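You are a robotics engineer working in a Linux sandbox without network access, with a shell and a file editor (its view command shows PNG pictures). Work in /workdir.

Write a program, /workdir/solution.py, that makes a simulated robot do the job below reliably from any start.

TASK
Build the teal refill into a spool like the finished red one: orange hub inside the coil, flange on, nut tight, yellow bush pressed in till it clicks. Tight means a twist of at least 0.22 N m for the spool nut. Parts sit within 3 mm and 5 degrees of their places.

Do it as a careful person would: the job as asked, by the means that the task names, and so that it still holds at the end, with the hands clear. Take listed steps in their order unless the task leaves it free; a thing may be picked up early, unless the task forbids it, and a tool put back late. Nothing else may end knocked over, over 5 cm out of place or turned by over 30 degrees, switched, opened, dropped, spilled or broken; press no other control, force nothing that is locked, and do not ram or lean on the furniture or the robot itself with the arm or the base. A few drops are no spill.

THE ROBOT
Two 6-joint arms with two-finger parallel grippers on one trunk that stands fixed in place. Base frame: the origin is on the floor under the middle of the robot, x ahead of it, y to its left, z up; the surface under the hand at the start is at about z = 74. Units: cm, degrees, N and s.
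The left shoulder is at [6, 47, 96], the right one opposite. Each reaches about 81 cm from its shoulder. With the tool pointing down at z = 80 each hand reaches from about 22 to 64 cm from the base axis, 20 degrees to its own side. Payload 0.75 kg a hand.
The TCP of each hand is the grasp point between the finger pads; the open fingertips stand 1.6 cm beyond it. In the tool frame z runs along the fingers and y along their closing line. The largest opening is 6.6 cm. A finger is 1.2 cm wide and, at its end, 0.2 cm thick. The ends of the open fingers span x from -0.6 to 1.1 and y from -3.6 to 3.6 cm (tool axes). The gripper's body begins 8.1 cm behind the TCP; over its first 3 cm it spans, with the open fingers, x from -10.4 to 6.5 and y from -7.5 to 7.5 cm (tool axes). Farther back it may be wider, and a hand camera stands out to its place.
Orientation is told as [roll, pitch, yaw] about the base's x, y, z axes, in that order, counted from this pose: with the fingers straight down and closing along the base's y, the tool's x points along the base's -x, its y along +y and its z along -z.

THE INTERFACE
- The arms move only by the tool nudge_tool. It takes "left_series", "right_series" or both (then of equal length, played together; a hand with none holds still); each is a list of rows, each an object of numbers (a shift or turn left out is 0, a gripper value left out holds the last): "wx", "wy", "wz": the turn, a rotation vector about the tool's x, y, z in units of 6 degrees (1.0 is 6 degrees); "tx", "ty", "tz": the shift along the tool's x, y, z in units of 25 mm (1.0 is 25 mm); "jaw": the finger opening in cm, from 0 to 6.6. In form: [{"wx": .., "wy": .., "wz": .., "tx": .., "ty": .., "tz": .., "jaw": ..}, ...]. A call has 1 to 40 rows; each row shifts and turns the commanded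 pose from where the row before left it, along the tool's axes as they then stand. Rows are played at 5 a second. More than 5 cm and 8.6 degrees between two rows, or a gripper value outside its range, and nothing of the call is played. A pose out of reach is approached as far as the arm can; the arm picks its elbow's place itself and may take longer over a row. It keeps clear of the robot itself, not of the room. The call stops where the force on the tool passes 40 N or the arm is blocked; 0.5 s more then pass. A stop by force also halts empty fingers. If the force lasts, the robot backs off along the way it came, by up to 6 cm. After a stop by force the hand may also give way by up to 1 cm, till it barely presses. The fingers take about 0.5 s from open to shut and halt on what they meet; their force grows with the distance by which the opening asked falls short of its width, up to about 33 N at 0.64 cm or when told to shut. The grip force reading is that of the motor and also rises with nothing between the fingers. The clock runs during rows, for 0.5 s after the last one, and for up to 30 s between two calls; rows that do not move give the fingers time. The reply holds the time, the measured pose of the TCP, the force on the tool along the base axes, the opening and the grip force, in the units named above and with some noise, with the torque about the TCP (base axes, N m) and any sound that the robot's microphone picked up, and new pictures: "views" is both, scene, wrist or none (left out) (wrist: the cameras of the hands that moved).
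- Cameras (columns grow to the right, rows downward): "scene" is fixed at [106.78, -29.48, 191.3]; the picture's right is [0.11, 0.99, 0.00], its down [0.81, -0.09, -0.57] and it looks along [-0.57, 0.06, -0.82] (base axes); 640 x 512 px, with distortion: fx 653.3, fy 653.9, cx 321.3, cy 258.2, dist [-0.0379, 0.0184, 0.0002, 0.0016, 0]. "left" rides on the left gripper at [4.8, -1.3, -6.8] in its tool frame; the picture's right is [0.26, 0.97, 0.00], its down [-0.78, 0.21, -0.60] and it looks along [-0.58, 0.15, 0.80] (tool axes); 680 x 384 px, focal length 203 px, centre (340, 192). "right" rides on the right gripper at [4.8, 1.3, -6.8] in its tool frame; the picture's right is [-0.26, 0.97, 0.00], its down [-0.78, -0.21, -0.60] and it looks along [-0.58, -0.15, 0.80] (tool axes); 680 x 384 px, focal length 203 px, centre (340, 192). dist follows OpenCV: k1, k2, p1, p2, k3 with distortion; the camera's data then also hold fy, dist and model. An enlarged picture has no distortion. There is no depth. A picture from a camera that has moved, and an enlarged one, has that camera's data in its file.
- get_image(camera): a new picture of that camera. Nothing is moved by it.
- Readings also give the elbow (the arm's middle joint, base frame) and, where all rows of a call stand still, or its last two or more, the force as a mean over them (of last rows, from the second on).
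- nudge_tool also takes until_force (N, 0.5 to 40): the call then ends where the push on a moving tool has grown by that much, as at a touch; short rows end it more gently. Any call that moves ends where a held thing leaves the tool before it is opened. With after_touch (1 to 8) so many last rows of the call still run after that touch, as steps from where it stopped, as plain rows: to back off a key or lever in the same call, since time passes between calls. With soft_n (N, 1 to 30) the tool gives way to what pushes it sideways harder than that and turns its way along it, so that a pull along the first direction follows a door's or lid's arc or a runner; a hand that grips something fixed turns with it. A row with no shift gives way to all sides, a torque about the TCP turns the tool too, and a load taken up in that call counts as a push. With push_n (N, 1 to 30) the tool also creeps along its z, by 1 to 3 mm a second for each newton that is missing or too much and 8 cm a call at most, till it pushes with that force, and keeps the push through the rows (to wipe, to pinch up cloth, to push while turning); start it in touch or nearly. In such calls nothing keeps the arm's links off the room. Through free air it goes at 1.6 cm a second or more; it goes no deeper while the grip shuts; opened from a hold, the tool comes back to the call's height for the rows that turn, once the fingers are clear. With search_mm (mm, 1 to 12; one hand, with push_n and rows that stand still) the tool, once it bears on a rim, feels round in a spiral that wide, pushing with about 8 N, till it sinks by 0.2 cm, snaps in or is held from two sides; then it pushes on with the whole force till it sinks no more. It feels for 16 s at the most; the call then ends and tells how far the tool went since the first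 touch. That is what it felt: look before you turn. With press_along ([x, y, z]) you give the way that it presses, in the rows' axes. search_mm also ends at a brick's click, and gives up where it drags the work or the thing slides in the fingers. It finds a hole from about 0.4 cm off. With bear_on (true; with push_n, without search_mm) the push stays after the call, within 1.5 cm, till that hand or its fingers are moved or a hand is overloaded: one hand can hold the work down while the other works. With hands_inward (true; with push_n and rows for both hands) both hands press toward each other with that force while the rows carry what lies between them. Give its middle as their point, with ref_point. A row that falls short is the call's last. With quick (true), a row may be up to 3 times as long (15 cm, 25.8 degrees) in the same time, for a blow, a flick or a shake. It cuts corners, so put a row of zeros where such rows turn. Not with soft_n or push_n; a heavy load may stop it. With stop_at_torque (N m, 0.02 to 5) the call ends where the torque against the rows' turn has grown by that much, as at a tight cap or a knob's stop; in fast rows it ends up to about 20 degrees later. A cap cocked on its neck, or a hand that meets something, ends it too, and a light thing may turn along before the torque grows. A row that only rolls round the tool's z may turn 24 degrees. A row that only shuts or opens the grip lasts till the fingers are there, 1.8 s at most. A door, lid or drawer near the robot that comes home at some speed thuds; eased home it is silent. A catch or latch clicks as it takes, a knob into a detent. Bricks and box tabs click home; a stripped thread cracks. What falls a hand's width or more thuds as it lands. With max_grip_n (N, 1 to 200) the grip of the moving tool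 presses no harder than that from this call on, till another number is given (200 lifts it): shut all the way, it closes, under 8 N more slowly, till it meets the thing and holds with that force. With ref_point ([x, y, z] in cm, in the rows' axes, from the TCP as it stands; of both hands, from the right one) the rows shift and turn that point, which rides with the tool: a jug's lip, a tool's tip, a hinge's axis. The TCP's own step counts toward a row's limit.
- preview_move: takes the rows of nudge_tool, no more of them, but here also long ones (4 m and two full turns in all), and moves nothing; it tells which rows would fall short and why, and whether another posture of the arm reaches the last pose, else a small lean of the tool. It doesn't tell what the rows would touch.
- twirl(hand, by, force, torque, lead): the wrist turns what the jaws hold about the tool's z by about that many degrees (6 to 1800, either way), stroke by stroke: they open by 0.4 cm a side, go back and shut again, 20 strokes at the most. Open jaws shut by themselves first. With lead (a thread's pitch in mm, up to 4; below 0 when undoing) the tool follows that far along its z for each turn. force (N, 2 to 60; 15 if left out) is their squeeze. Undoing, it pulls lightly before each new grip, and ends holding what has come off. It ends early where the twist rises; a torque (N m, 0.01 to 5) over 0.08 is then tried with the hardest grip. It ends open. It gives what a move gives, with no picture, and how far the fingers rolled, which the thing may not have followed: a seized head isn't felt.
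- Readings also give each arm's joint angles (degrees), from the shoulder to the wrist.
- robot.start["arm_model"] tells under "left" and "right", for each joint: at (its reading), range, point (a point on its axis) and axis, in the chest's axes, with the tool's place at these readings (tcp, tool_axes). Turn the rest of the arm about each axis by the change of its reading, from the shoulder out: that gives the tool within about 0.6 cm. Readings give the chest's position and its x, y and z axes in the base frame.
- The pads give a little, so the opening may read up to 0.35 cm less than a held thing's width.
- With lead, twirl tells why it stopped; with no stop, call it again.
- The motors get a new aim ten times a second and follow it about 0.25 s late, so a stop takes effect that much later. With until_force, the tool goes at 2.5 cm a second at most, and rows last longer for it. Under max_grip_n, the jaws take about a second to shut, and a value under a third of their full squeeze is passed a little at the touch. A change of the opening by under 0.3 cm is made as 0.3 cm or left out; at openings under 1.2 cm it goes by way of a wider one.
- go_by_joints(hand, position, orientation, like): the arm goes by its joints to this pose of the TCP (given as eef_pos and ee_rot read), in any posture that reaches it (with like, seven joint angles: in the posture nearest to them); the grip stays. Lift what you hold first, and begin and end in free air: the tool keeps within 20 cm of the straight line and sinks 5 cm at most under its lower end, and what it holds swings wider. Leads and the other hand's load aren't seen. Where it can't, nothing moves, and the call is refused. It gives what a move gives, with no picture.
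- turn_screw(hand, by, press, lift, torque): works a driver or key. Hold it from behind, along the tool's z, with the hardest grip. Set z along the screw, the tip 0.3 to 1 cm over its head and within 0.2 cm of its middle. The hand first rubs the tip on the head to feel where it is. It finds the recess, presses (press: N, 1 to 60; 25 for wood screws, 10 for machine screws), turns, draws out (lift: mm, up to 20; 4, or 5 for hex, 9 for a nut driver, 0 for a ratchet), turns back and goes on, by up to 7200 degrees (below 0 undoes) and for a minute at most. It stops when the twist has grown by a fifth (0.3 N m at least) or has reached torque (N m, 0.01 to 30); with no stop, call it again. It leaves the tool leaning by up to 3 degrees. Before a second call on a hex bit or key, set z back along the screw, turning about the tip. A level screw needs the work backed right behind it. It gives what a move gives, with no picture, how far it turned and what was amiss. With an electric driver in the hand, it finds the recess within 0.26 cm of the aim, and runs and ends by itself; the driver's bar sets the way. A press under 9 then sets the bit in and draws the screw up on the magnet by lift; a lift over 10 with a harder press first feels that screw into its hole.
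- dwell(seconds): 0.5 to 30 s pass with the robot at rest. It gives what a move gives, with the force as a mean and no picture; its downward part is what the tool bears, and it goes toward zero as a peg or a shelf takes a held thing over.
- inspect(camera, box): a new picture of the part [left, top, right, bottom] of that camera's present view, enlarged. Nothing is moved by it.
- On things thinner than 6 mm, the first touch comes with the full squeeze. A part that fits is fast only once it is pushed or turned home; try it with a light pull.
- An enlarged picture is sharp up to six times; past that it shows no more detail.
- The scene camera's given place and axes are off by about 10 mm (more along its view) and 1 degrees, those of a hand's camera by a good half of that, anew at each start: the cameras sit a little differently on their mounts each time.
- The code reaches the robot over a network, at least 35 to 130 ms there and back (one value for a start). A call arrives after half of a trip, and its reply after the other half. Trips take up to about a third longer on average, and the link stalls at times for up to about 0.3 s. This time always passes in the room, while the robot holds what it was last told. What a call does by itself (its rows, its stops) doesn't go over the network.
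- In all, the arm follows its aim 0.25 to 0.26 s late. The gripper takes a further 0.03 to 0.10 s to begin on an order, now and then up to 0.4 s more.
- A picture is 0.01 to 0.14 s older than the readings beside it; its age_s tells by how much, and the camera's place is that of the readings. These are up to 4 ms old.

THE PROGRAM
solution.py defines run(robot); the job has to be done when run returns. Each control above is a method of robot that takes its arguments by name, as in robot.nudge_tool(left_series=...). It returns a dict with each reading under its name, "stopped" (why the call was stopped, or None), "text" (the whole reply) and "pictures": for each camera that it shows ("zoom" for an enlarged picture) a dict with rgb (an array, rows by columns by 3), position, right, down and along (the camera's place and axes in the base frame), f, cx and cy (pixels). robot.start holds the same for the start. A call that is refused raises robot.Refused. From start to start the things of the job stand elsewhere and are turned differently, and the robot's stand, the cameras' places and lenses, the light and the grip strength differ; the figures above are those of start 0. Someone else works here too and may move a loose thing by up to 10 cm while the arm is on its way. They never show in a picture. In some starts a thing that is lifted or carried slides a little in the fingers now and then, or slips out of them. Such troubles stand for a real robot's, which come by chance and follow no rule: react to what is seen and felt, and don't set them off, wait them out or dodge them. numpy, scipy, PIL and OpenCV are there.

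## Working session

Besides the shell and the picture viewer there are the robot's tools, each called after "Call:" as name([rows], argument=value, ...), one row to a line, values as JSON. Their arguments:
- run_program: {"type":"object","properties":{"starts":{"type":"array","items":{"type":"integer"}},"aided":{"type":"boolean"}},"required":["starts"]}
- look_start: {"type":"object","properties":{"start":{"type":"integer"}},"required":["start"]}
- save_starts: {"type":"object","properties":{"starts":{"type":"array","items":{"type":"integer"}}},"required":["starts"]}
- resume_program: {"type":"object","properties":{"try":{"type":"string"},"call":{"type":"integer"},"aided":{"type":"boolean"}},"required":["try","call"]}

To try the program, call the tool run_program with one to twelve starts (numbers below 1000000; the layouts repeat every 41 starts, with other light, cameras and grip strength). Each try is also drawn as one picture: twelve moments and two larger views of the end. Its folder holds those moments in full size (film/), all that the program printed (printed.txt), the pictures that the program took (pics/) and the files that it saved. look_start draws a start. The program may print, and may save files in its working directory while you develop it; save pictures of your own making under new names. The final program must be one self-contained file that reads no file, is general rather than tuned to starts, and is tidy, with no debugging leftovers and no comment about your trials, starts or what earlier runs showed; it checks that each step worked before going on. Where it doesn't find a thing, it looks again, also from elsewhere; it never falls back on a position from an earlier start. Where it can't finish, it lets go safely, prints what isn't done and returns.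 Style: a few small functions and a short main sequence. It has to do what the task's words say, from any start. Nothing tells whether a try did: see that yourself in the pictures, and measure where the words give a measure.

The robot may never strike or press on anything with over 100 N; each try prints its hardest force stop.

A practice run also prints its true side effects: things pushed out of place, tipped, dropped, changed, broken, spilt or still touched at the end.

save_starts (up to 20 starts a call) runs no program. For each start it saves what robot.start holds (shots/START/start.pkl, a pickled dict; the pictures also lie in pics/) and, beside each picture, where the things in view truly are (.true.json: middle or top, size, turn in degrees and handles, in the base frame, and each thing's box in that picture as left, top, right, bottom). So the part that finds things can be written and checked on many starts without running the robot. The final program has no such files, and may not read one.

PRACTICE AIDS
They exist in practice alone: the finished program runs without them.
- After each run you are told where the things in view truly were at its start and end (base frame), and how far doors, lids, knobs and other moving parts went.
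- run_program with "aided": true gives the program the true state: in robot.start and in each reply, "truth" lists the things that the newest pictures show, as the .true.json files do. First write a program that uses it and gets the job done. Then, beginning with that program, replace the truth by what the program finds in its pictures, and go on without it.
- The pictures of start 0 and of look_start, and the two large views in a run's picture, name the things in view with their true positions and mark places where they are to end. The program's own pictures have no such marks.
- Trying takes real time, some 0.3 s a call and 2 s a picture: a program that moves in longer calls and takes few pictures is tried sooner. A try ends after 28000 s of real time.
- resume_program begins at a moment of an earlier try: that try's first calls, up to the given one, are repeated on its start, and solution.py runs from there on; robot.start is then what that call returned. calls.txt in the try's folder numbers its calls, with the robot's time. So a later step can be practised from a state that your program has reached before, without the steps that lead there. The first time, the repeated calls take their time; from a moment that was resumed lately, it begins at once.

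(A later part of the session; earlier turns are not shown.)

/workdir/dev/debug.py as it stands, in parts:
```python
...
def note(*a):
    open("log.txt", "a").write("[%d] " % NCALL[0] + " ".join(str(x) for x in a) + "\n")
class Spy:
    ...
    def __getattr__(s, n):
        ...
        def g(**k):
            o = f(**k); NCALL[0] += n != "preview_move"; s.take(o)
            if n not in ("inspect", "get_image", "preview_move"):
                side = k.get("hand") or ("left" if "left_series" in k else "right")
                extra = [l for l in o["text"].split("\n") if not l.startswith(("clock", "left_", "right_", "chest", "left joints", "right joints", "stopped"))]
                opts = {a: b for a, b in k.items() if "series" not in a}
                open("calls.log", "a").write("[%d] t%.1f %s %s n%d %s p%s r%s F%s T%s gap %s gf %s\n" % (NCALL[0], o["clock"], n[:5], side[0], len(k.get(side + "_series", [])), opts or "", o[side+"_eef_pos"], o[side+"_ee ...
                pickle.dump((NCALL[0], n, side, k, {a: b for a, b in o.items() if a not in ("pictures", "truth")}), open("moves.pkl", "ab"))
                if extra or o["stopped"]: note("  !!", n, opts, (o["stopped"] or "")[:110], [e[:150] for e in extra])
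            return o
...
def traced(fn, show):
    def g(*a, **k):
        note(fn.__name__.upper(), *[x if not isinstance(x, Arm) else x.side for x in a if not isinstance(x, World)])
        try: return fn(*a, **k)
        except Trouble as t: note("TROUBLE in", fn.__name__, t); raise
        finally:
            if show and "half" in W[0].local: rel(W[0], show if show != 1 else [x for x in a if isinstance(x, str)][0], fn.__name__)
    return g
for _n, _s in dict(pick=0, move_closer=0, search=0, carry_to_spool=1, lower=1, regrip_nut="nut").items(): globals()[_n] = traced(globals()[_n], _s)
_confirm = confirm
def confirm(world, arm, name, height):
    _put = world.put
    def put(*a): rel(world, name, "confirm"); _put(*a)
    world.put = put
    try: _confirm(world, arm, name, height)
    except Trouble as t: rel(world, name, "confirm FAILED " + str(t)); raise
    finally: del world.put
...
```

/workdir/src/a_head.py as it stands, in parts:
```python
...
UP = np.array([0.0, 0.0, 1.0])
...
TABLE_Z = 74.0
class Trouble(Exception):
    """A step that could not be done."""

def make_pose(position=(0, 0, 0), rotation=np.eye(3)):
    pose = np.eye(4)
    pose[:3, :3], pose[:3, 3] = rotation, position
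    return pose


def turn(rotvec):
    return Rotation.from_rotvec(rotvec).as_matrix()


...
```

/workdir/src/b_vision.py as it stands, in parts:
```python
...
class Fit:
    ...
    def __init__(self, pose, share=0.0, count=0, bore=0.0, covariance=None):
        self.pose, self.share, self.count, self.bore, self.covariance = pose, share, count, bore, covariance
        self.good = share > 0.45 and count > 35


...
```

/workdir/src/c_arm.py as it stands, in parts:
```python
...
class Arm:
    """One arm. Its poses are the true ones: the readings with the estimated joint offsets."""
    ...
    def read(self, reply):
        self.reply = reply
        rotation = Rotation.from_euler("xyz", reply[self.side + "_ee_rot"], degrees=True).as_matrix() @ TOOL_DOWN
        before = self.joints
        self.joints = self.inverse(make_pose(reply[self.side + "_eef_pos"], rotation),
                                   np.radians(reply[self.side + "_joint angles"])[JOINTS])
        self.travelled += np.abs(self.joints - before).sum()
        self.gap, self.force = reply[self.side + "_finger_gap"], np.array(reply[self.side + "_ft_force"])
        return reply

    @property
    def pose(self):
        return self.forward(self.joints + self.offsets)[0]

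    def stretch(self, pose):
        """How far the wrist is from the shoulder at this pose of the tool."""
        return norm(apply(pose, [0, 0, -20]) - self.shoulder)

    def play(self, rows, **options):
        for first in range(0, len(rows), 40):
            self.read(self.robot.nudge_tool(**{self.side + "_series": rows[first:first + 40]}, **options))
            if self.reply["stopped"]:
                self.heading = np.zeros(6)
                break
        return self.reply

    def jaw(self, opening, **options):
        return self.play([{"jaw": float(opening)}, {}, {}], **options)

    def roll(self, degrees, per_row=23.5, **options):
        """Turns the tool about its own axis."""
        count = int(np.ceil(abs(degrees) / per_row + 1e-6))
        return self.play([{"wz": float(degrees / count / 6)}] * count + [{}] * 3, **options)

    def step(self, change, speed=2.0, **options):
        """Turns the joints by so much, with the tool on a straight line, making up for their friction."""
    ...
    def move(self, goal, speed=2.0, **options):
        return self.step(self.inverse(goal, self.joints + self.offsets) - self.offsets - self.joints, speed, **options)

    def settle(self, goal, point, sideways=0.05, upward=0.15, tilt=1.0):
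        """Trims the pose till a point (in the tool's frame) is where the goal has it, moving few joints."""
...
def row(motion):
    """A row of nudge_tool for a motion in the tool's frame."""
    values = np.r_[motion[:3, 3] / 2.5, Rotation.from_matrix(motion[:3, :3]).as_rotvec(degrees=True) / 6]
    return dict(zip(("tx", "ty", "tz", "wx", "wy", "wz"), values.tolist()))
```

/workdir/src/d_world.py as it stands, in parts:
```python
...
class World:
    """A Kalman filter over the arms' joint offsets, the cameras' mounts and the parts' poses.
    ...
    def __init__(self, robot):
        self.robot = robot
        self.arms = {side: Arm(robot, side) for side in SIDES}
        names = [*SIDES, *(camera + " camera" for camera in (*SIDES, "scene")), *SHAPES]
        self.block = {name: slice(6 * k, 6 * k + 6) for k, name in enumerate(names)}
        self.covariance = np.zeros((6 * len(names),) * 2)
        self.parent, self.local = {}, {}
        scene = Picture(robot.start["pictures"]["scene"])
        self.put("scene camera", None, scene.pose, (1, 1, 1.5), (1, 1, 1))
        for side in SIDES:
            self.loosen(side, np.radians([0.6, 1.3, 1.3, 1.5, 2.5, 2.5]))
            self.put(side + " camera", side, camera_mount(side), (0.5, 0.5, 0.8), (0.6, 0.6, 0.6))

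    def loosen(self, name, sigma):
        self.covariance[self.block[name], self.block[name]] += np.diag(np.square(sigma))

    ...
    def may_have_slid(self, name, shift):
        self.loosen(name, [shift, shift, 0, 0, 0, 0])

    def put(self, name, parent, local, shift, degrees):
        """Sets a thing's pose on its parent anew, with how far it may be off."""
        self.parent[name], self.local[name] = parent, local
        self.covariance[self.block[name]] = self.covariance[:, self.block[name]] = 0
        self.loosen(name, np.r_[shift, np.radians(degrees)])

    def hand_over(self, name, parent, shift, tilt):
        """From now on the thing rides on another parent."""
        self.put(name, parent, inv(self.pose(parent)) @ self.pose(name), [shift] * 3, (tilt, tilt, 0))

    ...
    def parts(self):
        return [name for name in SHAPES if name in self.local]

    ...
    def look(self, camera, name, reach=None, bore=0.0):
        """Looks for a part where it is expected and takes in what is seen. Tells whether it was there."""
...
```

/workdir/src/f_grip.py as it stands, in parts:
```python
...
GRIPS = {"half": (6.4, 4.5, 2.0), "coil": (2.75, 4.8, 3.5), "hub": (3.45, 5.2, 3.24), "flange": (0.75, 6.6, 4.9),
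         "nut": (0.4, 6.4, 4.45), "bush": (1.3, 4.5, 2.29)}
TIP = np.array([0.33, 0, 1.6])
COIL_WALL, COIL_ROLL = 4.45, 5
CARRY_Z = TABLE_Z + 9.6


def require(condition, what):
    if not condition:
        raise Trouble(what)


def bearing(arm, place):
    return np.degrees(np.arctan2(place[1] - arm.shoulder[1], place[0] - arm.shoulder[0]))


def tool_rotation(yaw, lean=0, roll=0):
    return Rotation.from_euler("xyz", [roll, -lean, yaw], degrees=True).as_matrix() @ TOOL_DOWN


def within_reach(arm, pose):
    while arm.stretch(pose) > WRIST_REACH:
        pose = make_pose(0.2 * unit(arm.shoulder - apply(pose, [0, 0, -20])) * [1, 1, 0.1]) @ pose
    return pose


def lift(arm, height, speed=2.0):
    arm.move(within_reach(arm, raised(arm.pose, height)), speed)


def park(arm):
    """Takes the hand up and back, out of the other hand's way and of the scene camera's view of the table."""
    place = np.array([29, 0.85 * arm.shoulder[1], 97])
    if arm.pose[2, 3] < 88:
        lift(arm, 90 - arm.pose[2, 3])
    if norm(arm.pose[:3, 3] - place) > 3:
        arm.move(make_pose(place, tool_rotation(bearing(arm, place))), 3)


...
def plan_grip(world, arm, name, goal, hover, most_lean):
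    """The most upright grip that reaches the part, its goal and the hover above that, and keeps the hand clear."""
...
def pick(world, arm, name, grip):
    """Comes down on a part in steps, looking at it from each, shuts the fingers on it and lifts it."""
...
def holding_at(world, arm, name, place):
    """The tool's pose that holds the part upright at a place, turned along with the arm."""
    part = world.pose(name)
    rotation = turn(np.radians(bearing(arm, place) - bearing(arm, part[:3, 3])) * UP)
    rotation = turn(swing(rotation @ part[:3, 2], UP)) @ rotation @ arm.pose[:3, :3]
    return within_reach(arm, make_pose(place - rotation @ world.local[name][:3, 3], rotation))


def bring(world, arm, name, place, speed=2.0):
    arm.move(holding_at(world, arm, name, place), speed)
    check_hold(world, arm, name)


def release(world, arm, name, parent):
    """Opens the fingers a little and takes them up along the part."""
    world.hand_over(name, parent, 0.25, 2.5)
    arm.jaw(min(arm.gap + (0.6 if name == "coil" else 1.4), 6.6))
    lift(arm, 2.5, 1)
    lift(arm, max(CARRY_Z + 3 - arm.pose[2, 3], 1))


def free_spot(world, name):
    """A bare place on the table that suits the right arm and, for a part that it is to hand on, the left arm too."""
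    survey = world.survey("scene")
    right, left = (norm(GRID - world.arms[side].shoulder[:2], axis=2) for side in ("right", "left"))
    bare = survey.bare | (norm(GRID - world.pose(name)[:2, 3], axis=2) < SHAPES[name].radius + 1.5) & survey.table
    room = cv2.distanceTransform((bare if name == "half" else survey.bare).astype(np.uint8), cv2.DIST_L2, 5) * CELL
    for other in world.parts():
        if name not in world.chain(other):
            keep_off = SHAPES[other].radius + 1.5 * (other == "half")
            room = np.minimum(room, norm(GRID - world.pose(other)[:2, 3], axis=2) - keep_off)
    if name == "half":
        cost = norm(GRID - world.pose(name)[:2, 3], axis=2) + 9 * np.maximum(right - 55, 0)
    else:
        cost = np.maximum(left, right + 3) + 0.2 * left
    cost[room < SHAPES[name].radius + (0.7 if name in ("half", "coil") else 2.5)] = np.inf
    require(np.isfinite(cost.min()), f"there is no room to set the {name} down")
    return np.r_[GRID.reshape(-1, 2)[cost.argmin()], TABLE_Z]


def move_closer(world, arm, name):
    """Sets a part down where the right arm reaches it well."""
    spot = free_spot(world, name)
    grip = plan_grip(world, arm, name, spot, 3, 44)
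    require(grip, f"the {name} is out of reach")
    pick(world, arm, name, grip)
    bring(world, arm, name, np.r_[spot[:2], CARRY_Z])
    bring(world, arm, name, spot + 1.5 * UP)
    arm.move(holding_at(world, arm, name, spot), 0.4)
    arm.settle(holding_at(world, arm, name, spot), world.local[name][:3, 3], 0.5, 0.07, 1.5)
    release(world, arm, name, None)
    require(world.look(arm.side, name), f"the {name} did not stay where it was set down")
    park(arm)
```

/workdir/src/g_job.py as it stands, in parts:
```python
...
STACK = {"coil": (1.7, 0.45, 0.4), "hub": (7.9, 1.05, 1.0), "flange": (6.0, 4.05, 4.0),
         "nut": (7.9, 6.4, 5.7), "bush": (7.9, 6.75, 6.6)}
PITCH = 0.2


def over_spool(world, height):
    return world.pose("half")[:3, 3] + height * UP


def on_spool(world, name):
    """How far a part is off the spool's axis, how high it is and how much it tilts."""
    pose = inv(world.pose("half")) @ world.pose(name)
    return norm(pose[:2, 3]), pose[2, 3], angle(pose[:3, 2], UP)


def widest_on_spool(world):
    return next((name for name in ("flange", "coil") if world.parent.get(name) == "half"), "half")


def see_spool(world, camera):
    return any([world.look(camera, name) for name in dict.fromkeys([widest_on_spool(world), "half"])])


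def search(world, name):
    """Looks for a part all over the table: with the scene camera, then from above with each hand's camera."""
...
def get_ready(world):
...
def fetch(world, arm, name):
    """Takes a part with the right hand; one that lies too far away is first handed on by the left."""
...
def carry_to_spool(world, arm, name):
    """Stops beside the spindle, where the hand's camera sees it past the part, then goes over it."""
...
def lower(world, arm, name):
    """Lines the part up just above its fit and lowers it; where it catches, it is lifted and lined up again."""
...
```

View /workdir/dev/z.png

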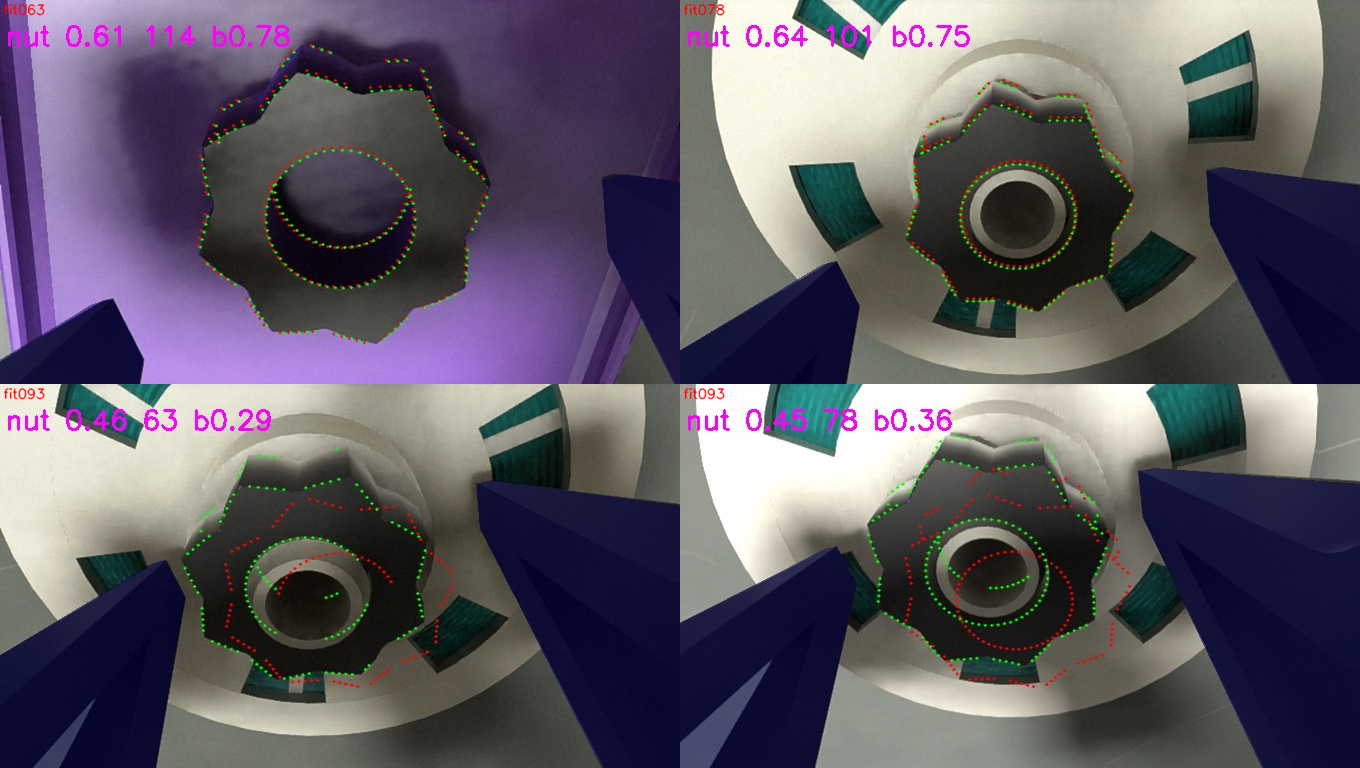

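```bash
cd /workdir; python3 - <<'EOF'
import re
def sub(path, a, b):
    s = open(path).read(); assert s.count(a) == 1, (path, a, s.count(a)); open(path, 'w').write(s.replace(a, b))

sub('src/b_vision.py', "self.good = share > 0.45 and count > 35", "self.good = share > 0.42 and count > 35")
sub('src/c_arm.py', '''        self.gap, self.force = reply[self.side + "_finger_gap"], np.array(reply[self.side + "_ft_force"])
''', '''        self.gap = reply[self.side + "_finger_gap"]
        self.twist = -rotation[:, 2] @ reply[self.side + "_ft_torque"]
''')
sub('src/c_arm.py', '''                self.heading = np.zeros(6)
                break
''', '''                self.heading = np.zeros(6)
                require(options, f"the {self.side} hand was stopped: {self.reply['stopped']}")
                break
''')
sub('src/c_arm.py', '''    def roll(self, degrees, per_row=23.5, **options):
        """Turns the tool about its own axis."""
        count = int(np.ceil(abs(degrees) / per_row + 1e-6))
        return self.play([{"wz": float(degrees / count / 6)}] * count + [{}] * 3, **options)
''', '''    def roll_to(self, degrees, shift=np.zeros(3), **options):
        """Turns the tool about its own axis till the last joint is at that angle, after a shift."""
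        way = degrees - self.roll
        count = int(abs(way) / 23.5) + 1
        first = [row(make_pose(self.pose[:3, :3].T @ shift))] * bool(shift.any())
        return self.play(first + [{"wz": float(way / count / 6)}] * count + [{}] * 3, **options)
''')
sub('src/c_arm.py', '''    def stretch(self, pose):''', '''    @property
    def roll(self):
        return np.degrees(self.joints[5])

    def stretch(self, pose):''')
sub('src/f_grip.py', '''def require(condition, what):
    if not condition:
        raise Trouble(what)


''', '')
sub('src/a_head.py', '''def make_pose(''', '''def require(condition, what):
    if not condition:
        raise Trouble(what)


def make_pose(''')
sub('src/f_grip.py', '''        lift(arm, 90 - arm.pose[2, 3])
''', '''        lift(arm, 90 - arm.pose[2, 3])
    if abs(arm.roll) > 100:
        arm.roll_to(0)
''')
sub('src/d_world.py', "self.parent, self.local = {}, {}", "self.parent, self.local, self.mounted = {}, {}, []")
s = open('src/f_grip.py').read()
s = s[:s.index('def move_closer')] + '''def set_down(world, arm, name, spot):
    arm.move(holding_at(world, arm, name, spot), 0.4)
    arm.settle(holding_at(world, arm, name, spot), world.local[name][:3, 3], 0.5, 0.07, 1.5)
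    release(world, arm, name, None)


def move_closer(world, arm, name):
    """Sets a part down where the right arm reaches it well."""
    spot = free_spot(world, name)
    grip = plan_grip(world, arm, name, spot, 3, 44)
    require(grip, f"the {name} is out of reach")
    pick(world, arm, name, grip)
    bring(world, arm, name, np.r_[spot[:2], CARRY_Z])
    bring(world, arm, name, spot + 1.5 * UP)
    set_down(world, arm, name, spot)
    require(world.look(arm.side, name), f"the {name} did not stay where it was set down")
    park(arm)


def clear_hands(world):
    """Puts down on the table what the hands still hold, opens them and takes them away."""
    for arm in world.arms.values():
        for name in world.parts():
            if world.parent[name] == arm.side and arm.gap > GRIPS[name][2] / 2:
                lift(arm, max(CARRY_Z - world.pose(name)[2, 3], 0.5), 1)
                spot = free_spot(world, name)
                for height in CARRY_Z, TABLE_Z + 1.5:
                    arm.move(holding_at(world, arm, name, np.r_[spot[:2], height]))
                set_down(world, arm, name, spot)
            elif world.parent[name] == arm.side:
                world.hand_over(name, None, 1, 1)
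        arm.jaw(min(arm.gap + 1.4, 6.6))
        park(arm)
'''
open('src/f_grip.py', 'w').write(s)
sub('src/f_grip.py', "9 * np.maximum(right - 55, 0)", "9 * np.maximum(right - SPOOL_REACH + 1.5, 0)")
sub('src/f_grip.py', "CARRY_Z = TABLE_Z + 9.6\n", "CARRY_Z = TABLE_Z + 9.6\nSPOOL_REACH = 54.5\n")

sub('src/g_job.py', '''if world.parent.get(name) == "half"), "half")''', '''if name in world.mounted), "half")''')
sub('src/g_job.py', '''"nut": (7.9, 6.4, 5.7), "bush": (7.9, 6.75, 6.6)}
PITCH = 0.2
''', '''"nut": (7.9, 6.4, 5.75), "bush": (7.9, 6.75, 6.6)}
PITCH = 0.2
TIGHT = 0.45  # N m at the wrist's motor: the nut's 0.22, the joint's own friction and a margin
''')
s = open('src/g_job.py').read()
s = s[:s.index('def confirm')] + '''def sits_on_spool(world, name, height):
    off, z, tilt = on_spool(world, name)
    return off < 0.35 and z < height + 0.22 and tilt < 3.5


def confirm(world, arm, name, height):
    """Checks that a part that was let go sits on the spool's axis, no higher than that."""
    world.may_have_slid("half", 0.3)
    see_spool(world, arm.side)
    require(world.look(arm.side, name), f"the {name} is not seen on the spool")
    require(sits_on_spool(world, name, height), f"the {name} does not sit right")
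    spin = np.arctan2(world.local[name][1, 0], world.local[name][0, 0])
    world.put(name, "half", make_pose(min(on_spool(world, name)[1], height) * UP, turn(spin * UP)),
              (0.05, 0.05, 0.06), (0.3, 0.3, 0))


def draw_half_near(world, name):
    """Brings the spool half to where the right hand can stand upright over it."""
    arm = world.arms["right"]
    if norm((world.pose(name)[:3, 3] - arm.shoulder)[:2]) > SPOOL_REACH:
        move_closer(world, arm, name)


def put_on(world, name):
    arm = world.arms["right"]
    if not sits_on_spool(world, name, STACK[name][1]):
        fetch(world, arm, name)
        carry_to_spool(world, arm, name)
        lower(world, arm, name)
        release(world, arm, name, "half")
    confirm(world, arm, name, STACK[name][1])
    world.mounted.append(name)


def upright_over_spool(world, height, yaw, point=TIP * UP):
    """The upright tool's pose with a point of it on the spool's axis at that height."""
    return make_pose(over_spool(world, height) - tool_rotation(yaw) @ point, tool_rotation(yaw))


def hover_over_spool(world, arm):
    """Brings the empty hand over the spindle and looks at the spool from there."""
    for height in 13, 10.3:
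        yaw = bearing(arm, over_spool(world, 0))
        arm.move(within_reach(arm, upright_over_spool(world, height, yaw)))
        require(see_spool(world, arm.side), "the spool is not where it was")


def regrip_nut(world, arm):
    """Rolls the open hand back as far as it goes and shuts it on two opposite lobes of the nut."""
    def goal():
        yaw, lobe = (np.degrees(np.arctan2(pose[1, 0], pose[0, 0])) for pose in (arm.pose, world.pose("nut")))
        return upright_over_spool(world, on_spool(world, "nut")[1] + 0.7, yaw + 180 + (lobe - yaw + 22.5) % 45 - 22.5)

    arm.jaw(6.4)
    arm.roll_to(-148)
    world.may_have_slid("half", 0.3)
    require(see_spool(world, arm.side) and world.look(arm.side, "nut"), "the nut is not seen on the spindle")
    arm.move(goal(), 1)
    arm.settle(goal(), TIP * UP, 0.07, 0.12, 1.0)
    arm.jaw(0)
    require(abs(arm.gap - GRIPS["nut"][2]) < 0.3, "the fingers did not shut on the nut")


def run_nut_down(world, arm, home):
    """One long stroke. Pressing makes the spool wander with the hand, so it is first steered back home."""
    before, start = arm.pose[:3, 3], arm.roll
    arm.roll_to(165, (home - over_spool(world, 0)) * [1, 1, 0], push_n=12)
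    world.local["half"][:2, 3] += (arm.pose[:3, 3] - before)[:2]
    world.local["nut"][2, 3] = max(world.local["nut"][2, 3] - PITCH * (arm.roll - start) / 360, STACK["nut"][2])
    world.loosen("nut", [0, 0, 0.08, 0, 0, 0])


def twist_home(arm):
    """Turns in small steps, pressing the spool on the table so that it takes the twist. Tells whether it got tight."""
    twists = []
    while len(twists) < 10 and sum(twist - TIGHT for twist in twists if twist > TIGHT) < 0.1:
        arm.roll_to(arm.roll + 4, push_n=22)
        twists.append(arm.twist)
    return max(twists) > TIGHT


def tighten(world, name):
    arm = world.arms["right"]
    arm.jaw(6.4)
    hover_over_spool(world, arm)
    home = over_spool(world, 0)
    for _ in range(8):
        regrip_nut(world, arm)
        if on_spool(world, name)[1] < STACK[name][2] + 0.13 and twist_home(arm):
            arm.jaw(6.4)
            lift(arm, 3)
            arm.roll_to(0)
            return confirm(world, arm, name, STACK[name][2])
        run_nut_down(world, arm, home)
    raise Trouble("the nut does not get tight")


def press_in(world, name):
    """Presses on the bush's head with the fingertips, harder each time, till it clicks."""
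    arm = world.arms["right"]
    arm.jaw(4.5)
    hover_over_spool(world, arm)
    goal = upright_over_spool(world, 9.0, bearing(arm, over_spool(world, 0)), TIP)
    arm.jaw(1.3)
    arm.move(goal, 1)
    arm.settle(goal, TIP, 0.08, 0.15, 1.5)
    clicked = any("click" in arm.play([{}] * 8, push_n=push)["text"] for push in (10, 15, 20, 24, 28))
    lift(arm, 3)
    arm.jaw(4.5)
    require(clicked, "the bush did not click")
    confirm(world, arm, name, STACK[name][2])


def take_stock(world, name):
    """After a mishap: frees the hands and finds the spool and the part anew, the part first on the spool."""
    arm, was_over_spool = world.arms["right"], on_spool(world, name)[0] < 4
    clear_hands(world)
    if name in STACK and name not in world.mounted and was_over_spool:
        world.put(name, "half", make_pose((STACK[name][1] + 0.3) * UP), (0.3, 0.3, 0.6), (4, 4, 0))
        arm.jaw(6.6)
        arm.move(within_reach(arm, upright_over_spool(world, 11, bearing(arm, over_spool(world, 0)))))
        if see_spool(world, arm.side) and world.look(arm.side, name, bore=0.3):
            return
        park(arm)
    if name not in world.mounted:
        world.hand_over(name, None, 1, 1)
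    for thing in dict.fromkeys([name, widest_on_spool(world)]):
        if thing not in world.mounted[2:][1:]:
            search(world, thing)


def attempt(world, step, name, tries=4):
    for left in reversed(range(tries)):
        try:
            if left < tries - 1:
                take_stock(world, name)
            return step(world, name)
        except (Trouble, world.robot.Refused):
            if not left:
                raise


STEPS = [(draw_half_near, "half", "spool half within reach"), (put_on, "coil", "coil on the spool half"),
         (put_on, "hub", "hub inside the coil"), (put_on, "flange", "flange on"), (put_on, "nut", "nut on the spindle"),
         (tighten, "nut", "nut tight"), (put_on, "bush", "bush in the spindle"), (press_in, "bush", "bush clicked home")]


def run(robot):
    world, to_do = World(robot), list(STEPS)
    try:
        get_ready(world)
        while to_do:
            attempt(world, *to_do[0][:2])
            to_do.pop(0)
    except (Trouble, robot.Refused) as trouble:
        print(f"Stopped: {trouble}. Not done: {', '.join(what for _, _, what in to_do)}.")
    try:
        clear_hands(world)
    except (Trouble, robot.Refused) as trouble:
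        print(f"The hands are not clear: {trouble}.")
'''
s = s.replace('''    if name not in world.mounted:
        world.hand_over(name, None, 1, 1)
    for thing in dict.fromkeys([name, widest_on_spool(world)]):
        if thing not in world.mounted[2:][1:]:
            search(world, thing)
''', '''    if name in STACK and name not in world.mounted:
        world.hand_over(name, None, 1, 1)
        search(world, name)
    search(world, widest_on_spool(world))
''')
open('src/g_job.py', 'w').write(s)

s = open('dev/debug.py').read()
s = s.replace('''for _n, _s in dict(pick=0, move_closer=0, search=0, carry_to_spool=1, lower=1, regrip_nut="nut").items(): globals()[_n] = traced(globals()[_n], _s)''',
'''for _n, _s in dict(pick=0, move_closer=0, search=0, carry_to_spool=1, lower=1, regrip_nut="nut", take_stock=0, put_on=0, tighten=0, press_in=0, draw_half_near=0, set_down=0).items(): globals()[_n] = traced(globals()[_n], _s)
STEPS = [(globals()[f.__name__], a, b) for f, a, b in STEPS]
_roll_to = Arm.roll_to
def roll_to(self, *a, **k):
    r = _roll_to(self, *a, **k)
    if k: note("   roll", k, "q6 %.1f twist %.2f z %.2f" % (self.roll, self.twist, self.pose[2, 3]), r["right_ft_force"])
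    return r
Arm.roll_to = roll_to''')
s = s.replace('''"left joints", "right joints", "stopped"))]''', '''"left joints", "right joints", "stopped"))]
                extra = [e for e in extra if e.strip()]''')
open('dev/debug.py', 'w').write(s)
EOF
dev/build.sh abcdefg dev/debug.py; grep -n "\.force\|arm.roll(" src/*.py
```

```text
(no output)
```

Call:
run_program(starts=[0,1,2,7], aided=true)

```text
start 0: the program ran to its end; ended at 522 s after 433 calls; force stops 0; side effects: none; picture: runs/018_start0/film.png
truly, at the start (base frame, cm): empty spool half middle [49.3, -26.8, 77.8], turned 91.0 degrees; teal refill coil middle [43.3, -7.7, 75.8], turned -95.0 degrees; orange hub middle [47.6, 7.0, 76.7], turned -90.0 degrees; top flange middle [43.9, -50.5, 74.9], turned -81.0 degrees; spool nut middle [40.3, 7.0, 75.1], turned -90.0 degrees; yellow bush middle [34.9, 7.0, 75.5], turned -90.0 degrees; purple parts tray middle [42.1, 7.0, 74.7], turned -90.0 degrees; finished red spool middle [69.7, -32.9, 78.3], turned -66.0 degrees
truly, at the end (base frame, cm): empty spool half middle [56.8, -25.3, 77.8], turned -65.0 degrees; teal refill coil middle [56.7, -25.3, 76.2], turned 90.0 degrees; top flange middle [56.8, -25.3, 78.9], turned 151.0 degrees; spool nut middle [56.8, -25.3, 80.5], turned 79.0 degrees; yellow bush middle [34.9, 7.0, 75.5], turned -90.0 degrees; purple parts tray middle [42.1, 7.0, 74.7], turned -90.0 degrees
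Stopped: the flange cannot be found. Not done: nut tight, bush in the spindle, bush clicked home.

start 1: the program ran to its end; ended at 670 s after 569 calls; force stops 0; side effects: none; picture: runs/018_start1/film.png
truly, at the start (base frame, cm): empty spool half middle [47.5, -23.9, 77.8], turned -85.0 degrees; teal refill coil middle [53.9, -6.6, 75.8], turned -75.0 degrees; orange hub middle [53.2, 12.5, 76.7], turned -81.0 degrees; top flange middle [48.5, -49.1, 74.9], turned 71.0 degrees; spool nut middle [46.0, 11.4, 75.1], turned -81.0 degrees; yellow bush middle [40.6, 10.6, 75.5], turned -81.0 degrees; purple parts tray middle [47.7, 11.7, 74.7], turned -81.0 degrees
truly, at the end (base frame, cm): empty spool half middle [46.4, -24.9, 77.8], turned 61.0 degrees; teal refill coil middle [46.4, -24.8, 76.2], turned 57.0 degrees; top flange middle [46.5, -24.9, 78.9], turned -85.0 degrees; spool nut middle [46.4, -24.9, 80.5], turned 3.0 degrees; yellow bush middle [46.4, -24.9, 81.6], turned -130.0 degrees; purple parts tray middle [47.7, 11.7, 74.7], turned -82.0 degrees
Stopped: the flange cannot be found. Not done: bush clicked home.

start 2: the program ran to its end; ended at 520 s after 452 calls; force stops 0; side effects: none; picture: runs/018_start2/film.png
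truly, at the start (base frame, cm): empty spool half middle [53.5, -32.4, 77.8], turned 97.0 degrees; teal refill coil middle [54.0, -7.7, 75.8], turned 86.0 degrees; orange hub middle [58.4, 7.7, 76.7], turned -84.0 degrees; top flange middle [60.2, -50.0, 74.9], turned -81.0 degrees; spool nut middle [51.2, 7.0, 75.1], turned -84.0 degrees; yellow bush middle [45.8, 6.4, 75.5], turned -84.0 degrees; purple parts tray middle [52.9, 7.2, 74.7], turned -84.0 degrees
truly, at the end (base frame, cm): empty spool half middle [61.0, -31.5, 77.8], turned 2.0 degrees; teal refill coil middle [61.0, -31.5, 76.2], turned -34.0 degrees; top flange middle [61.0, -31.4, 78.9], turned -154.0 degrees; spool nut middle [61.0, -31.5, 80.5], turned 81.0 degrees; yellow bush middle [45.6, 6.6, 75.5], turned -84.0 degrees
Stopped: the flange cannot be found. Not done: nut tight, bush in the spindle, bush clicked home.

start 7: the program ran to its end; ended at 445 s after 347 calls; force stops 2, the hardest at 40 N; side effects: none; picture: runs/018_start7/film.png
truly, at the start (base frame, cm): empty spool half middle [49.9, -8.5, 77.8], turned -85.0 degrees; teal refill coil middle [50.6, 11.1, 75.8], turned 31.0 degrees; orange hub middle [58.8, 27.4, 76.7], turned -88.0 degrees; top flange middle [45.6, -27.6, 74.9], turned -56.0 degrees; spool nut middle [51.5, 27.2, 75.1], turned -88.0 degrees; yellow bush middle [46.1, 27.1, 75.5], turned -88.0 degrees; purple parts tray middle [53.3, 27.3, 74.7], turned -88.0 degrees
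truly, at the end (base frame, cm): empty spool half middle [42.1, -12.4, 77.8], turned -80.0 degrees; teal refill coil middle [42.2, -12.5, 76.2], turned 34.0 degrees; orange hub middle [42.1, -12.4, 77.3], turned -130.0 degrees; top flange middle [39.3, 0.3, 75.1], turned -19.0 degrees; spool nut middle [51.5, 27.2, 75.1], turned -88.0 degrees; yellow bush middle [46.1, 27.1, 75.5], turned -88.0 degrees; purple parts tray middle [53.3, 27.3, 74.7], turned -88.0 degrees
Stopped: the right hand was stopped: stopped in row 4 (right hand): the force on the tool passed its limit at 40 N (the readings are from after the stop); the commanded pose is now the measured one. Not done: flange on, nut on the spindle, nut tight, bush in the spindle, bush clicked home.
```

```bash
cd /workdir; for s in 0 1 2; do echo == $s; grep -v "fit[01]\|settle" runs/018_start$s/log.txt | sed -n '/TIGHTEN/,$p' | cut -c1-170 | head -75; done
```

```text
== 0
[263] TIGHTEN nut
[270] REGRIP_NUT right
[281]   REL regrip_nut nut [ 0.02 -0.01  6.36] [-0.09 -0.11] | T [0.  0.  6.4] tilt 0 yaw -123.0; half [49.3, -26.9] yaw 92.0
[282]    roll {'push_n': 12} q6 164.8 twist 0.04 z 82.16 [0.4, -0.2, 17.6]
[282] REGRIP_NUT right
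[294]   REL regrip_nut nut [ 0.04 -0.03  6.24] [-0.17 -0.3 ] | T [0.  0.  6.2] tilt 0 yaw -67.0; half [50.0, -26.6] yaw 87.0
[295]    roll {'push_n': 12} q6 164.8 twist 0.14 z 81.77 [-5.5, -2.4, 15.0]
[295] REGRIP_NUT right
[307]   REL regrip_nut nut [ 0.03 -0.02  6.02] [-0.26 -0.42] | T [-0.1  0.   6. ] tilt 0 yaw -31.0; half [50.6, -26.1] yaw 85.0
[308]    roll {'push_n': 12} q6 164.6 twist 0.01 z 81.80 [-3.3, -2.7, 15.1]
[308] REGRIP_NUT right
[317]   REL regrip_nut nut [ 0.03 -0.03  5.83] [-0.35 -0.44] | T [0.  0.  5.9] tilt 0 yaw 24.0; half [50.4, -26.2] yaw 85.0
[318]    roll {'push_n': 22} q6 -152.6 twist 0.02 z 81.97 [4.3, 2.3, 13.7]
[319]    roll {'push_n': 22} q6 -148.8 twist 0.09 z 81.91 [-15.1, -7.6, 23.0]
[320]    roll {'push_n': 22} q6 -145.2 twist 0.16 z 81.87 [-9.3, -3.7, 24.4]
[321]    roll {'push_n': 22} q6 -141.1 twist 0.16 z 81.81 [-12.4, -6.5, 24.4]
[322]    roll {'push_n': 22} q6 -136.9 twist 0.03 z 81.77 [-9.6, -5.7, 26.0]
[323]    roll {'push_n': 22} q6 -133.2 twist 0.06 z 81.74 [-10.7, -5.6, 25.2]
[324]    roll {'push_n': 22} q6 -129.0 twist 0.09 z 81.71 [-11.4, -6.4, 25.5]
[325]    roll {'push_n': 22} q6 -124.8 twist 0.07 z 81.69 [-5.3, -3.2, 25.8]
[326]    roll {'push_n': 22} q6 -121.2 twist 0.04 z 81.67 [-4.2, -3.1, 26.2]
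[327]    roll {'push_n': 22} q6 -116.9 twist 0.05 z 81.63 [-4.9, -4.2, 25.4]
[328]    roll {'push_n': 12} q6 163.6 twist 0.28 z 81.34 [6.7, 2.4, 15.4]
[328] REGRIP_NUT right
[332] TROUBLE in regrip_nut the nut is not seen on the spindle
[332]   REL regrip_nut nut [ 0.03 -0.03  5.75] [-0.35 -0.44] | T [0.  0.  5.8] tilt 0 yaw 79.0; half [56.8, -25.3] yaw -65.0
[332] TROUBLE in tighten the nut is not seen on the spindle
[332] TAKE_STOCK nut
[337] SEARCH flange
[367] TROUBLE in search the flange cannot be found
[367] TROUBLE in take_stock the flange cannot be found
[367] TAKE_STOCK nut
[369] SEARCH flange
[399] TROUBLE in search the flange cannot be found
[399] TROUBLE in take_stock the flange cannot be found
[399] TAKE_STOCK nut
[401] SEARCH flange
[431] TROUBLE in search the flange cannot be found
[431] TROUBLE in take_stock the flange cannot be found
== 1
[278] TIGHTEN nut
[285] REGRIP_NUT right
[293]   REL regrip_nut nut [ 0.03 -0.01  6.38] [-0.03 -0.18] | T [0.  0.  6.4] tilt 0 yaw -138.0; half [47.7, -23.6] yaw -84.0
[294]    roll {'push_n': 12} q6 164.4 twist 0.09 z 82.35 [-1.0, -3.3, 15.8]
[294] REGRIP_NUT right
[305]   REL regrip_nut nut [-0.01 -0.    6.22] [-0.14 -0.21] | T [0.  0.  6.2] tilt 0 yaw -110.0; half [47.9, -23.4] yaw -85.0
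[306]    roll {'push_n': 12} q6 164.3 twist 0.12 z 82.07 [3.0, 1.4, 16.6]
[306] REGRIP_NUT right
[317]   REL regrip_nut nut [-0.02  0.01  6.  ] [-0.05  0.02] | T [0. 0. 6.] tilt 0 yaw -58.0; half [48.4, -23.1] yaw -89.0
[318]    roll {'push_n': 12} q6 164.7 twist 0.05 z 81.87 [3.3, 0.4, 15.4]
[318] REGRIP_NUT right
[329]   REL regrip_nut nut [-0.01  0.    5.75] [-0.04  0.01] | T [0.  0.  5.8] tilt 0 yaw -20.0; half [48.3, -23.0] yaw -89.0
[330]    roll {'push_n': 22} q6 -144.2 twist 0.03 z 81.74 [-9.5, -6.3, 22.4]
[331]    roll {'push_n': 22} q6 -140.6 twist 0.08 z 81.73 [-11.3, -7.4, 23.8]
[332]    roll {'push_n': 22} q6 -136.6 twist 0.11 z 81.74 [-12.5, -7.3, 23.9]
[333]    roll {'push_n': 22} q6 -133.1 twist 0.21 z 81.73 [-8.1, -4.6, 26.4]
[334]    roll {'push_n': 22} q6 -128.8 twist 0.09 z 81.71 [-8.2, -4.8, 26.2]
[335]    roll {'push_n': 22} q6 -124.8 twist 0.13 z 81.72 [-8.4, -4.9, 25.6]
[336]    roll {'push_n': 22} q6 -120.8 twist 0.08 z 81.71 [-8.5, -5.2, 26.1]
[337]    roll {'push_n': 22} q6 -117.2 twist 0.19 z 81.70 [-8.5, -5.6, 26.7]
[338]    roll {'push_n': 22} q6 -112.9 twist 0.12 z 81.69 [-0.2, -3.1, 25.2]
[339]    roll {'push_n': 22} q6 -108.8 twist 0.09 z 81.66 [-1.8, -3.1, 25.0]
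[340]    roll {'push_n': 12} q6 163.0 twist 0.46 z 81.40 [0.4, -2.1, 14.6]
[340] REGRIP_NUT right
[350]   REL regrip_nut nut [-0.02  0.01  5.76] [-0.1  -0.03] | T [0.  0.  5.8] tilt 0 yaw 37.0; half [47.8, -23.0] yaw 92.0
[351]    roll {'push_n': 22} q6 -156.1 twist 0.19 z 82.03 [-10.5, -6.7, 22.3]
[352]    roll {'push_n': 22} q6 -153.0 twist 0.29 z 81.92 [-4.6, -3.2, 24.0]
[353]    roll {'push_n': 22} q6 -149.5 twist 0.41 z 81.84 [-0.9, -1.8, 24.5]
[354]    roll {'push_n': 22} q6 -146.7 twist 0.60 z 81.77 [-6.1, -4.0, 24.8]
[360]   REL confirm nut [-0.02  0.01  5.74] [-0.09  0.01] | T [0.  0.  5.8] tilt 0 yaw 3.0; half [46.7, -25.0] yaw 61.0
[360] PUT_ON bush
[363] MOVE_CLOSER left bush
[364] PICK left bush (np.float64(0.0), 0, 0)
[382] SET_DOWN left bush [32.5  -1.75 74.  ]
[394] PICK right bush (np.float64(0.0), 0, 0)
[411] CARRY_TO_SPOOL right bush
[417]   REL carry_to_spool bush [0.09 0.01 9.56] [-0.14  0.44] | T [0.2 0.  9.6] tilt 0 yaw -131.0; half [46.5, -25.0] yaw 61.0
[417] LOWER right bush
[444]   REL lower bush [-0.04 -0.01  6.68] [ 0.15 -0.28] | T [ 0.  -0.1  6.7] tilt 0 yaw -131.0; half [46.6, -24.9] yaw 61.0
[450]   REL confirm bush [-0.13  0.04  6.72] [-0.07  0.78] | T [ 0.  -0.1  6.7] tilt 0 yaw -131.0; half [46.6, -24.9] yaw 61.0
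[450] PRESS_IN bush
[463]   !! nudge_tool {'push_n': 10}  ['heard: snap']
[469] TROUBLE in press_in the bush did not click
[469] TAKE_STOCK bush
[473] SEARCH flange
[503] TROUBLE in search the flange cannot be found
[503] TROUBLE in take_stock the flange cannot be found
[503] TAKE_STOCK bush
[505] SEARCH flange
[533]    fit200 wrist flange sh0.00 n0 b0.00 reach1.8 d[0. 0. 0.] tilt[0.14 0.04]
[534]    fit201 wrist flange sh0.09 n22 b0.03 reach1.8 d[-0.76 -4.44  4.83] tilt[-4.56 -1.2 ]
[535] TROUBLE in search the flange cannot be found
[535] TROUBLE in take_stock the flange cannot be found
[535] TAKE_STOCK bush
[537] SEARCH flange
[539]    fit202 scene flange sh0.94 n215 b0.00 reach1.8 d[ 0.08 -0.05 -0.03] tilt[ 0.01 -0.01]
[540]    fit203 scene flange sh0.28 n33 b0.17 reach1.8 d[-0.14  2.54 -0.78] tilt[3.07 1.23]
[541]    fit204 scene flange sh0.07 n19 b0.00 reach1.8 d[ 0.94 -1.89  0.17] tilt[ 0.64 -0.05]
[542]    fit205 scene flange sh0.10 n10 b0.00 reach1.8 d[-0.26  1.48 -1.96] tilt[ 0.11 -0.22]
[543]    fit206 scene flange sh0.08 n25 b0.00 reach1.8 d[ 0.93 -4.54  5.04] tilt[-3.03 -0.26]
[546]    fit207 wrist flange sh0.94 n193 b0.00 reach1.8 d[ 0.05 -0.18  0.11] tilt[ 0.36 -0.02]
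[547]    fit208 wrist flange sh0.12 n4 b0.00 reach1.8 d[ 0.81  0.18 -0.5 ] tilt[-0.47  1.7 ]
[548]    fit209 wrist flange sh0.04 n6 b0.00 reach1.8 d[-0.19  2.98 -1.3 ] tilt[ 1.23 -0.95]
[549]    fit210 wrist flange sh0.08 n15 b0.15 reach1.8 d[-0.79  1.87  0.13] tilt[ 2.62 -1.24]
[550]    fit211 wrist flange sh0.06 n10 b0.00 reach1.8 d[ 6.76  4.96 -0.93] tilt[3.21 1.1 ]
[554]    fit212 wrist flange sh0.91 n191 b0.00 reach1.8 d[-0.06 -0.13  0.01] tilt[ 0.16 -0.08]
[555]    fit213 wrist flange sh0.79 n102 b0.26 reach1.8 d[2.86 1.55 0.05] tilt[ 0.09 -0.06]
[556]    fit214 wrist flange sh0.13 n11 b0.00 reach1.8 d[ 7.43 -3.61 -2.34] tilt[-0.89  0.2 ]
[557]    fit215 wrist flange sh0.00 n0 b0.00 reach1.8 d[0. 0. 0.] tilt[0.14 0.04]
[558]    fit216 wrist flange sh0.08 n21 b0.00 reach1.8 d[-1.81  0.32  0.84] tilt[-0.94  3.9 ]
[562]    fit217 wrist flange sh0.00 n0 b0.00 reach1.8 d[0. 0. 0.] tilt[0.14 0.04]
[563]    fit218 wrist flange sh0.11 n21 b0.00 reach1.8 d[ 0.24  1.01 -0.23] tilt[-0.74  1.44]
[564]    fit219 wrist flange sh0.00 n0 b0.00 reach1.8 d[0. 0. 0.] tilt[0.14 0.04]
[565]    fit220 wrist flange sh0.00 n0 b0.00 reach1.8 d[0. 0. 0.] tilt[0.14 0.04]
[566]    fit221 wrist flange sh0.12 n15 b0.21 reach1.8 d[ 1.28 -0.68 -0.6 ] tilt[0.55 1.38]
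== 2
[286] TIGHTEN nut
[293] REGRIP_NUT right
[304]   REL regrip_nut nut [ 0.01 -0.01  6.37] [-0.   -0.35] | T [0.  0.  6.4] tilt 0 yaw -136.0; half [53.6, -32.5] yaw 98.0
[305]    roll {'push_n': 12} q6 164.6 twist -0.00 z 82.20 [-3.9, -1.2, 15.7]
[305] REGRIP_NUT right
[317]   REL regrip_nut nut [ 0.02 -0.02  6.2 ] [-0.19 -0.28] | T [0.  0.  6.2] tilt 0 yaw -81.0; half [54.5, -32.2] yaw 96.0
[318]    roll {'push_n': 12} q6 164.9 twist 0.03 z 82.32 [5.8, 1.9, 16.9]
[318] REGRIP_NUT right
[326]   REL regrip_nut nut [ 0.02 -0.01  6.03] [-0.28 -0.24] | T [0.  0.  6.1] tilt 0 yaw -43.0; half [54.6, -32.1] yaw 95.0
[327]    roll {'push_n': 12} q6 164.4 twist 0.11 z 81.90 [0.5, -0.1, 16.3]
[327] REGRIP_NUT right
[336]   REL regrip_nut nut [ 0.02 -0.01  5.86] [-0.35 -0.2 ] | T [0.  0.  5.9] tilt 0 yaw 9.0; half [54.8, -32.1] yaw 91.0
[337]    roll {'push_n': 22} q6 -151.3 twist -0.02 z 82.21 [6.2, 2.0, 13.4]
[338]    roll {'push_n': 22} q6 -147.5 twist 0.03 z 82.17 [-6.4, -2.7, 22.2]
[339]    roll {'push_n': 22} q6 -144.0 twist 0.10 z 82.14 [-5.8, -2.4, 25.9]
[340]    roll {'push_n': 22} q6 -139.8 twist 0.04 z 82.13 [-17.1, -5.3, 24.4]
[341]    roll {'push_n': 22} q6 -135.8 twist 0.05 z 82.11 [-17.6, -5.7, 25.9]
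[342]    roll {'push_n': 22} q6 -131.6 twist 0.07 z 82.10 [-10.0, -3.4, 26.9]
[343]    roll {'push_n': 22} q6 -127.8 twist 0.04 z 82.10 [-11.4, -5.1, 25.6]
[344]    roll {'push_n': 22} q6 -123.7 twist 0.06 z 82.09 [-11.2, -3.4, 26.9]
[345]    roll {'push_n': 22} q6 -119.7 twist 0.04 z 82.08 [-11.4, -4.1, 27.1]
[346]    roll {'push_n': 22} q6 -115.7 twist 0.03 z 82.07 [-12.5, -5.4, 26.8]
[347]    roll {'push_n': 12} q6 162.9 twist 0.41 z 81.48 [6.9, 1.9, 13.9]
[347] REGRIP_NUT right
[351] TROUBLE in regrip_nut the nut is not seen on the spindle
[351]   REL regrip_nut nut [ 0.02 -0.01  5.75] [-0.35 -0.2 ] | T [0.  0.  5.8] tilt 0 yaw 81.0; half [61.2, -31.5] yaw 1.0
[351] TROUBLE in tighten the nut is not seen on the spindle
[351] TAKE_STOCK nut
[356] SEARCH flange
[386] TROUBLE in search the flange cannot be found
[386] TROUBLE in take_stock the flange cannot be found
[386] TAKE_STOCK nut
[388] SEARCH flange
[418] TROUBLE in search the flange cannot be found
[418] TROUBLE in take_stock the flange cannot be found
[418] TAKE_STOCK nut
[420] SEARCH flange
[450] TROUBLE in search the flange cannot be found
[450] TROUBLE in take_stock the flange cannot be found
```

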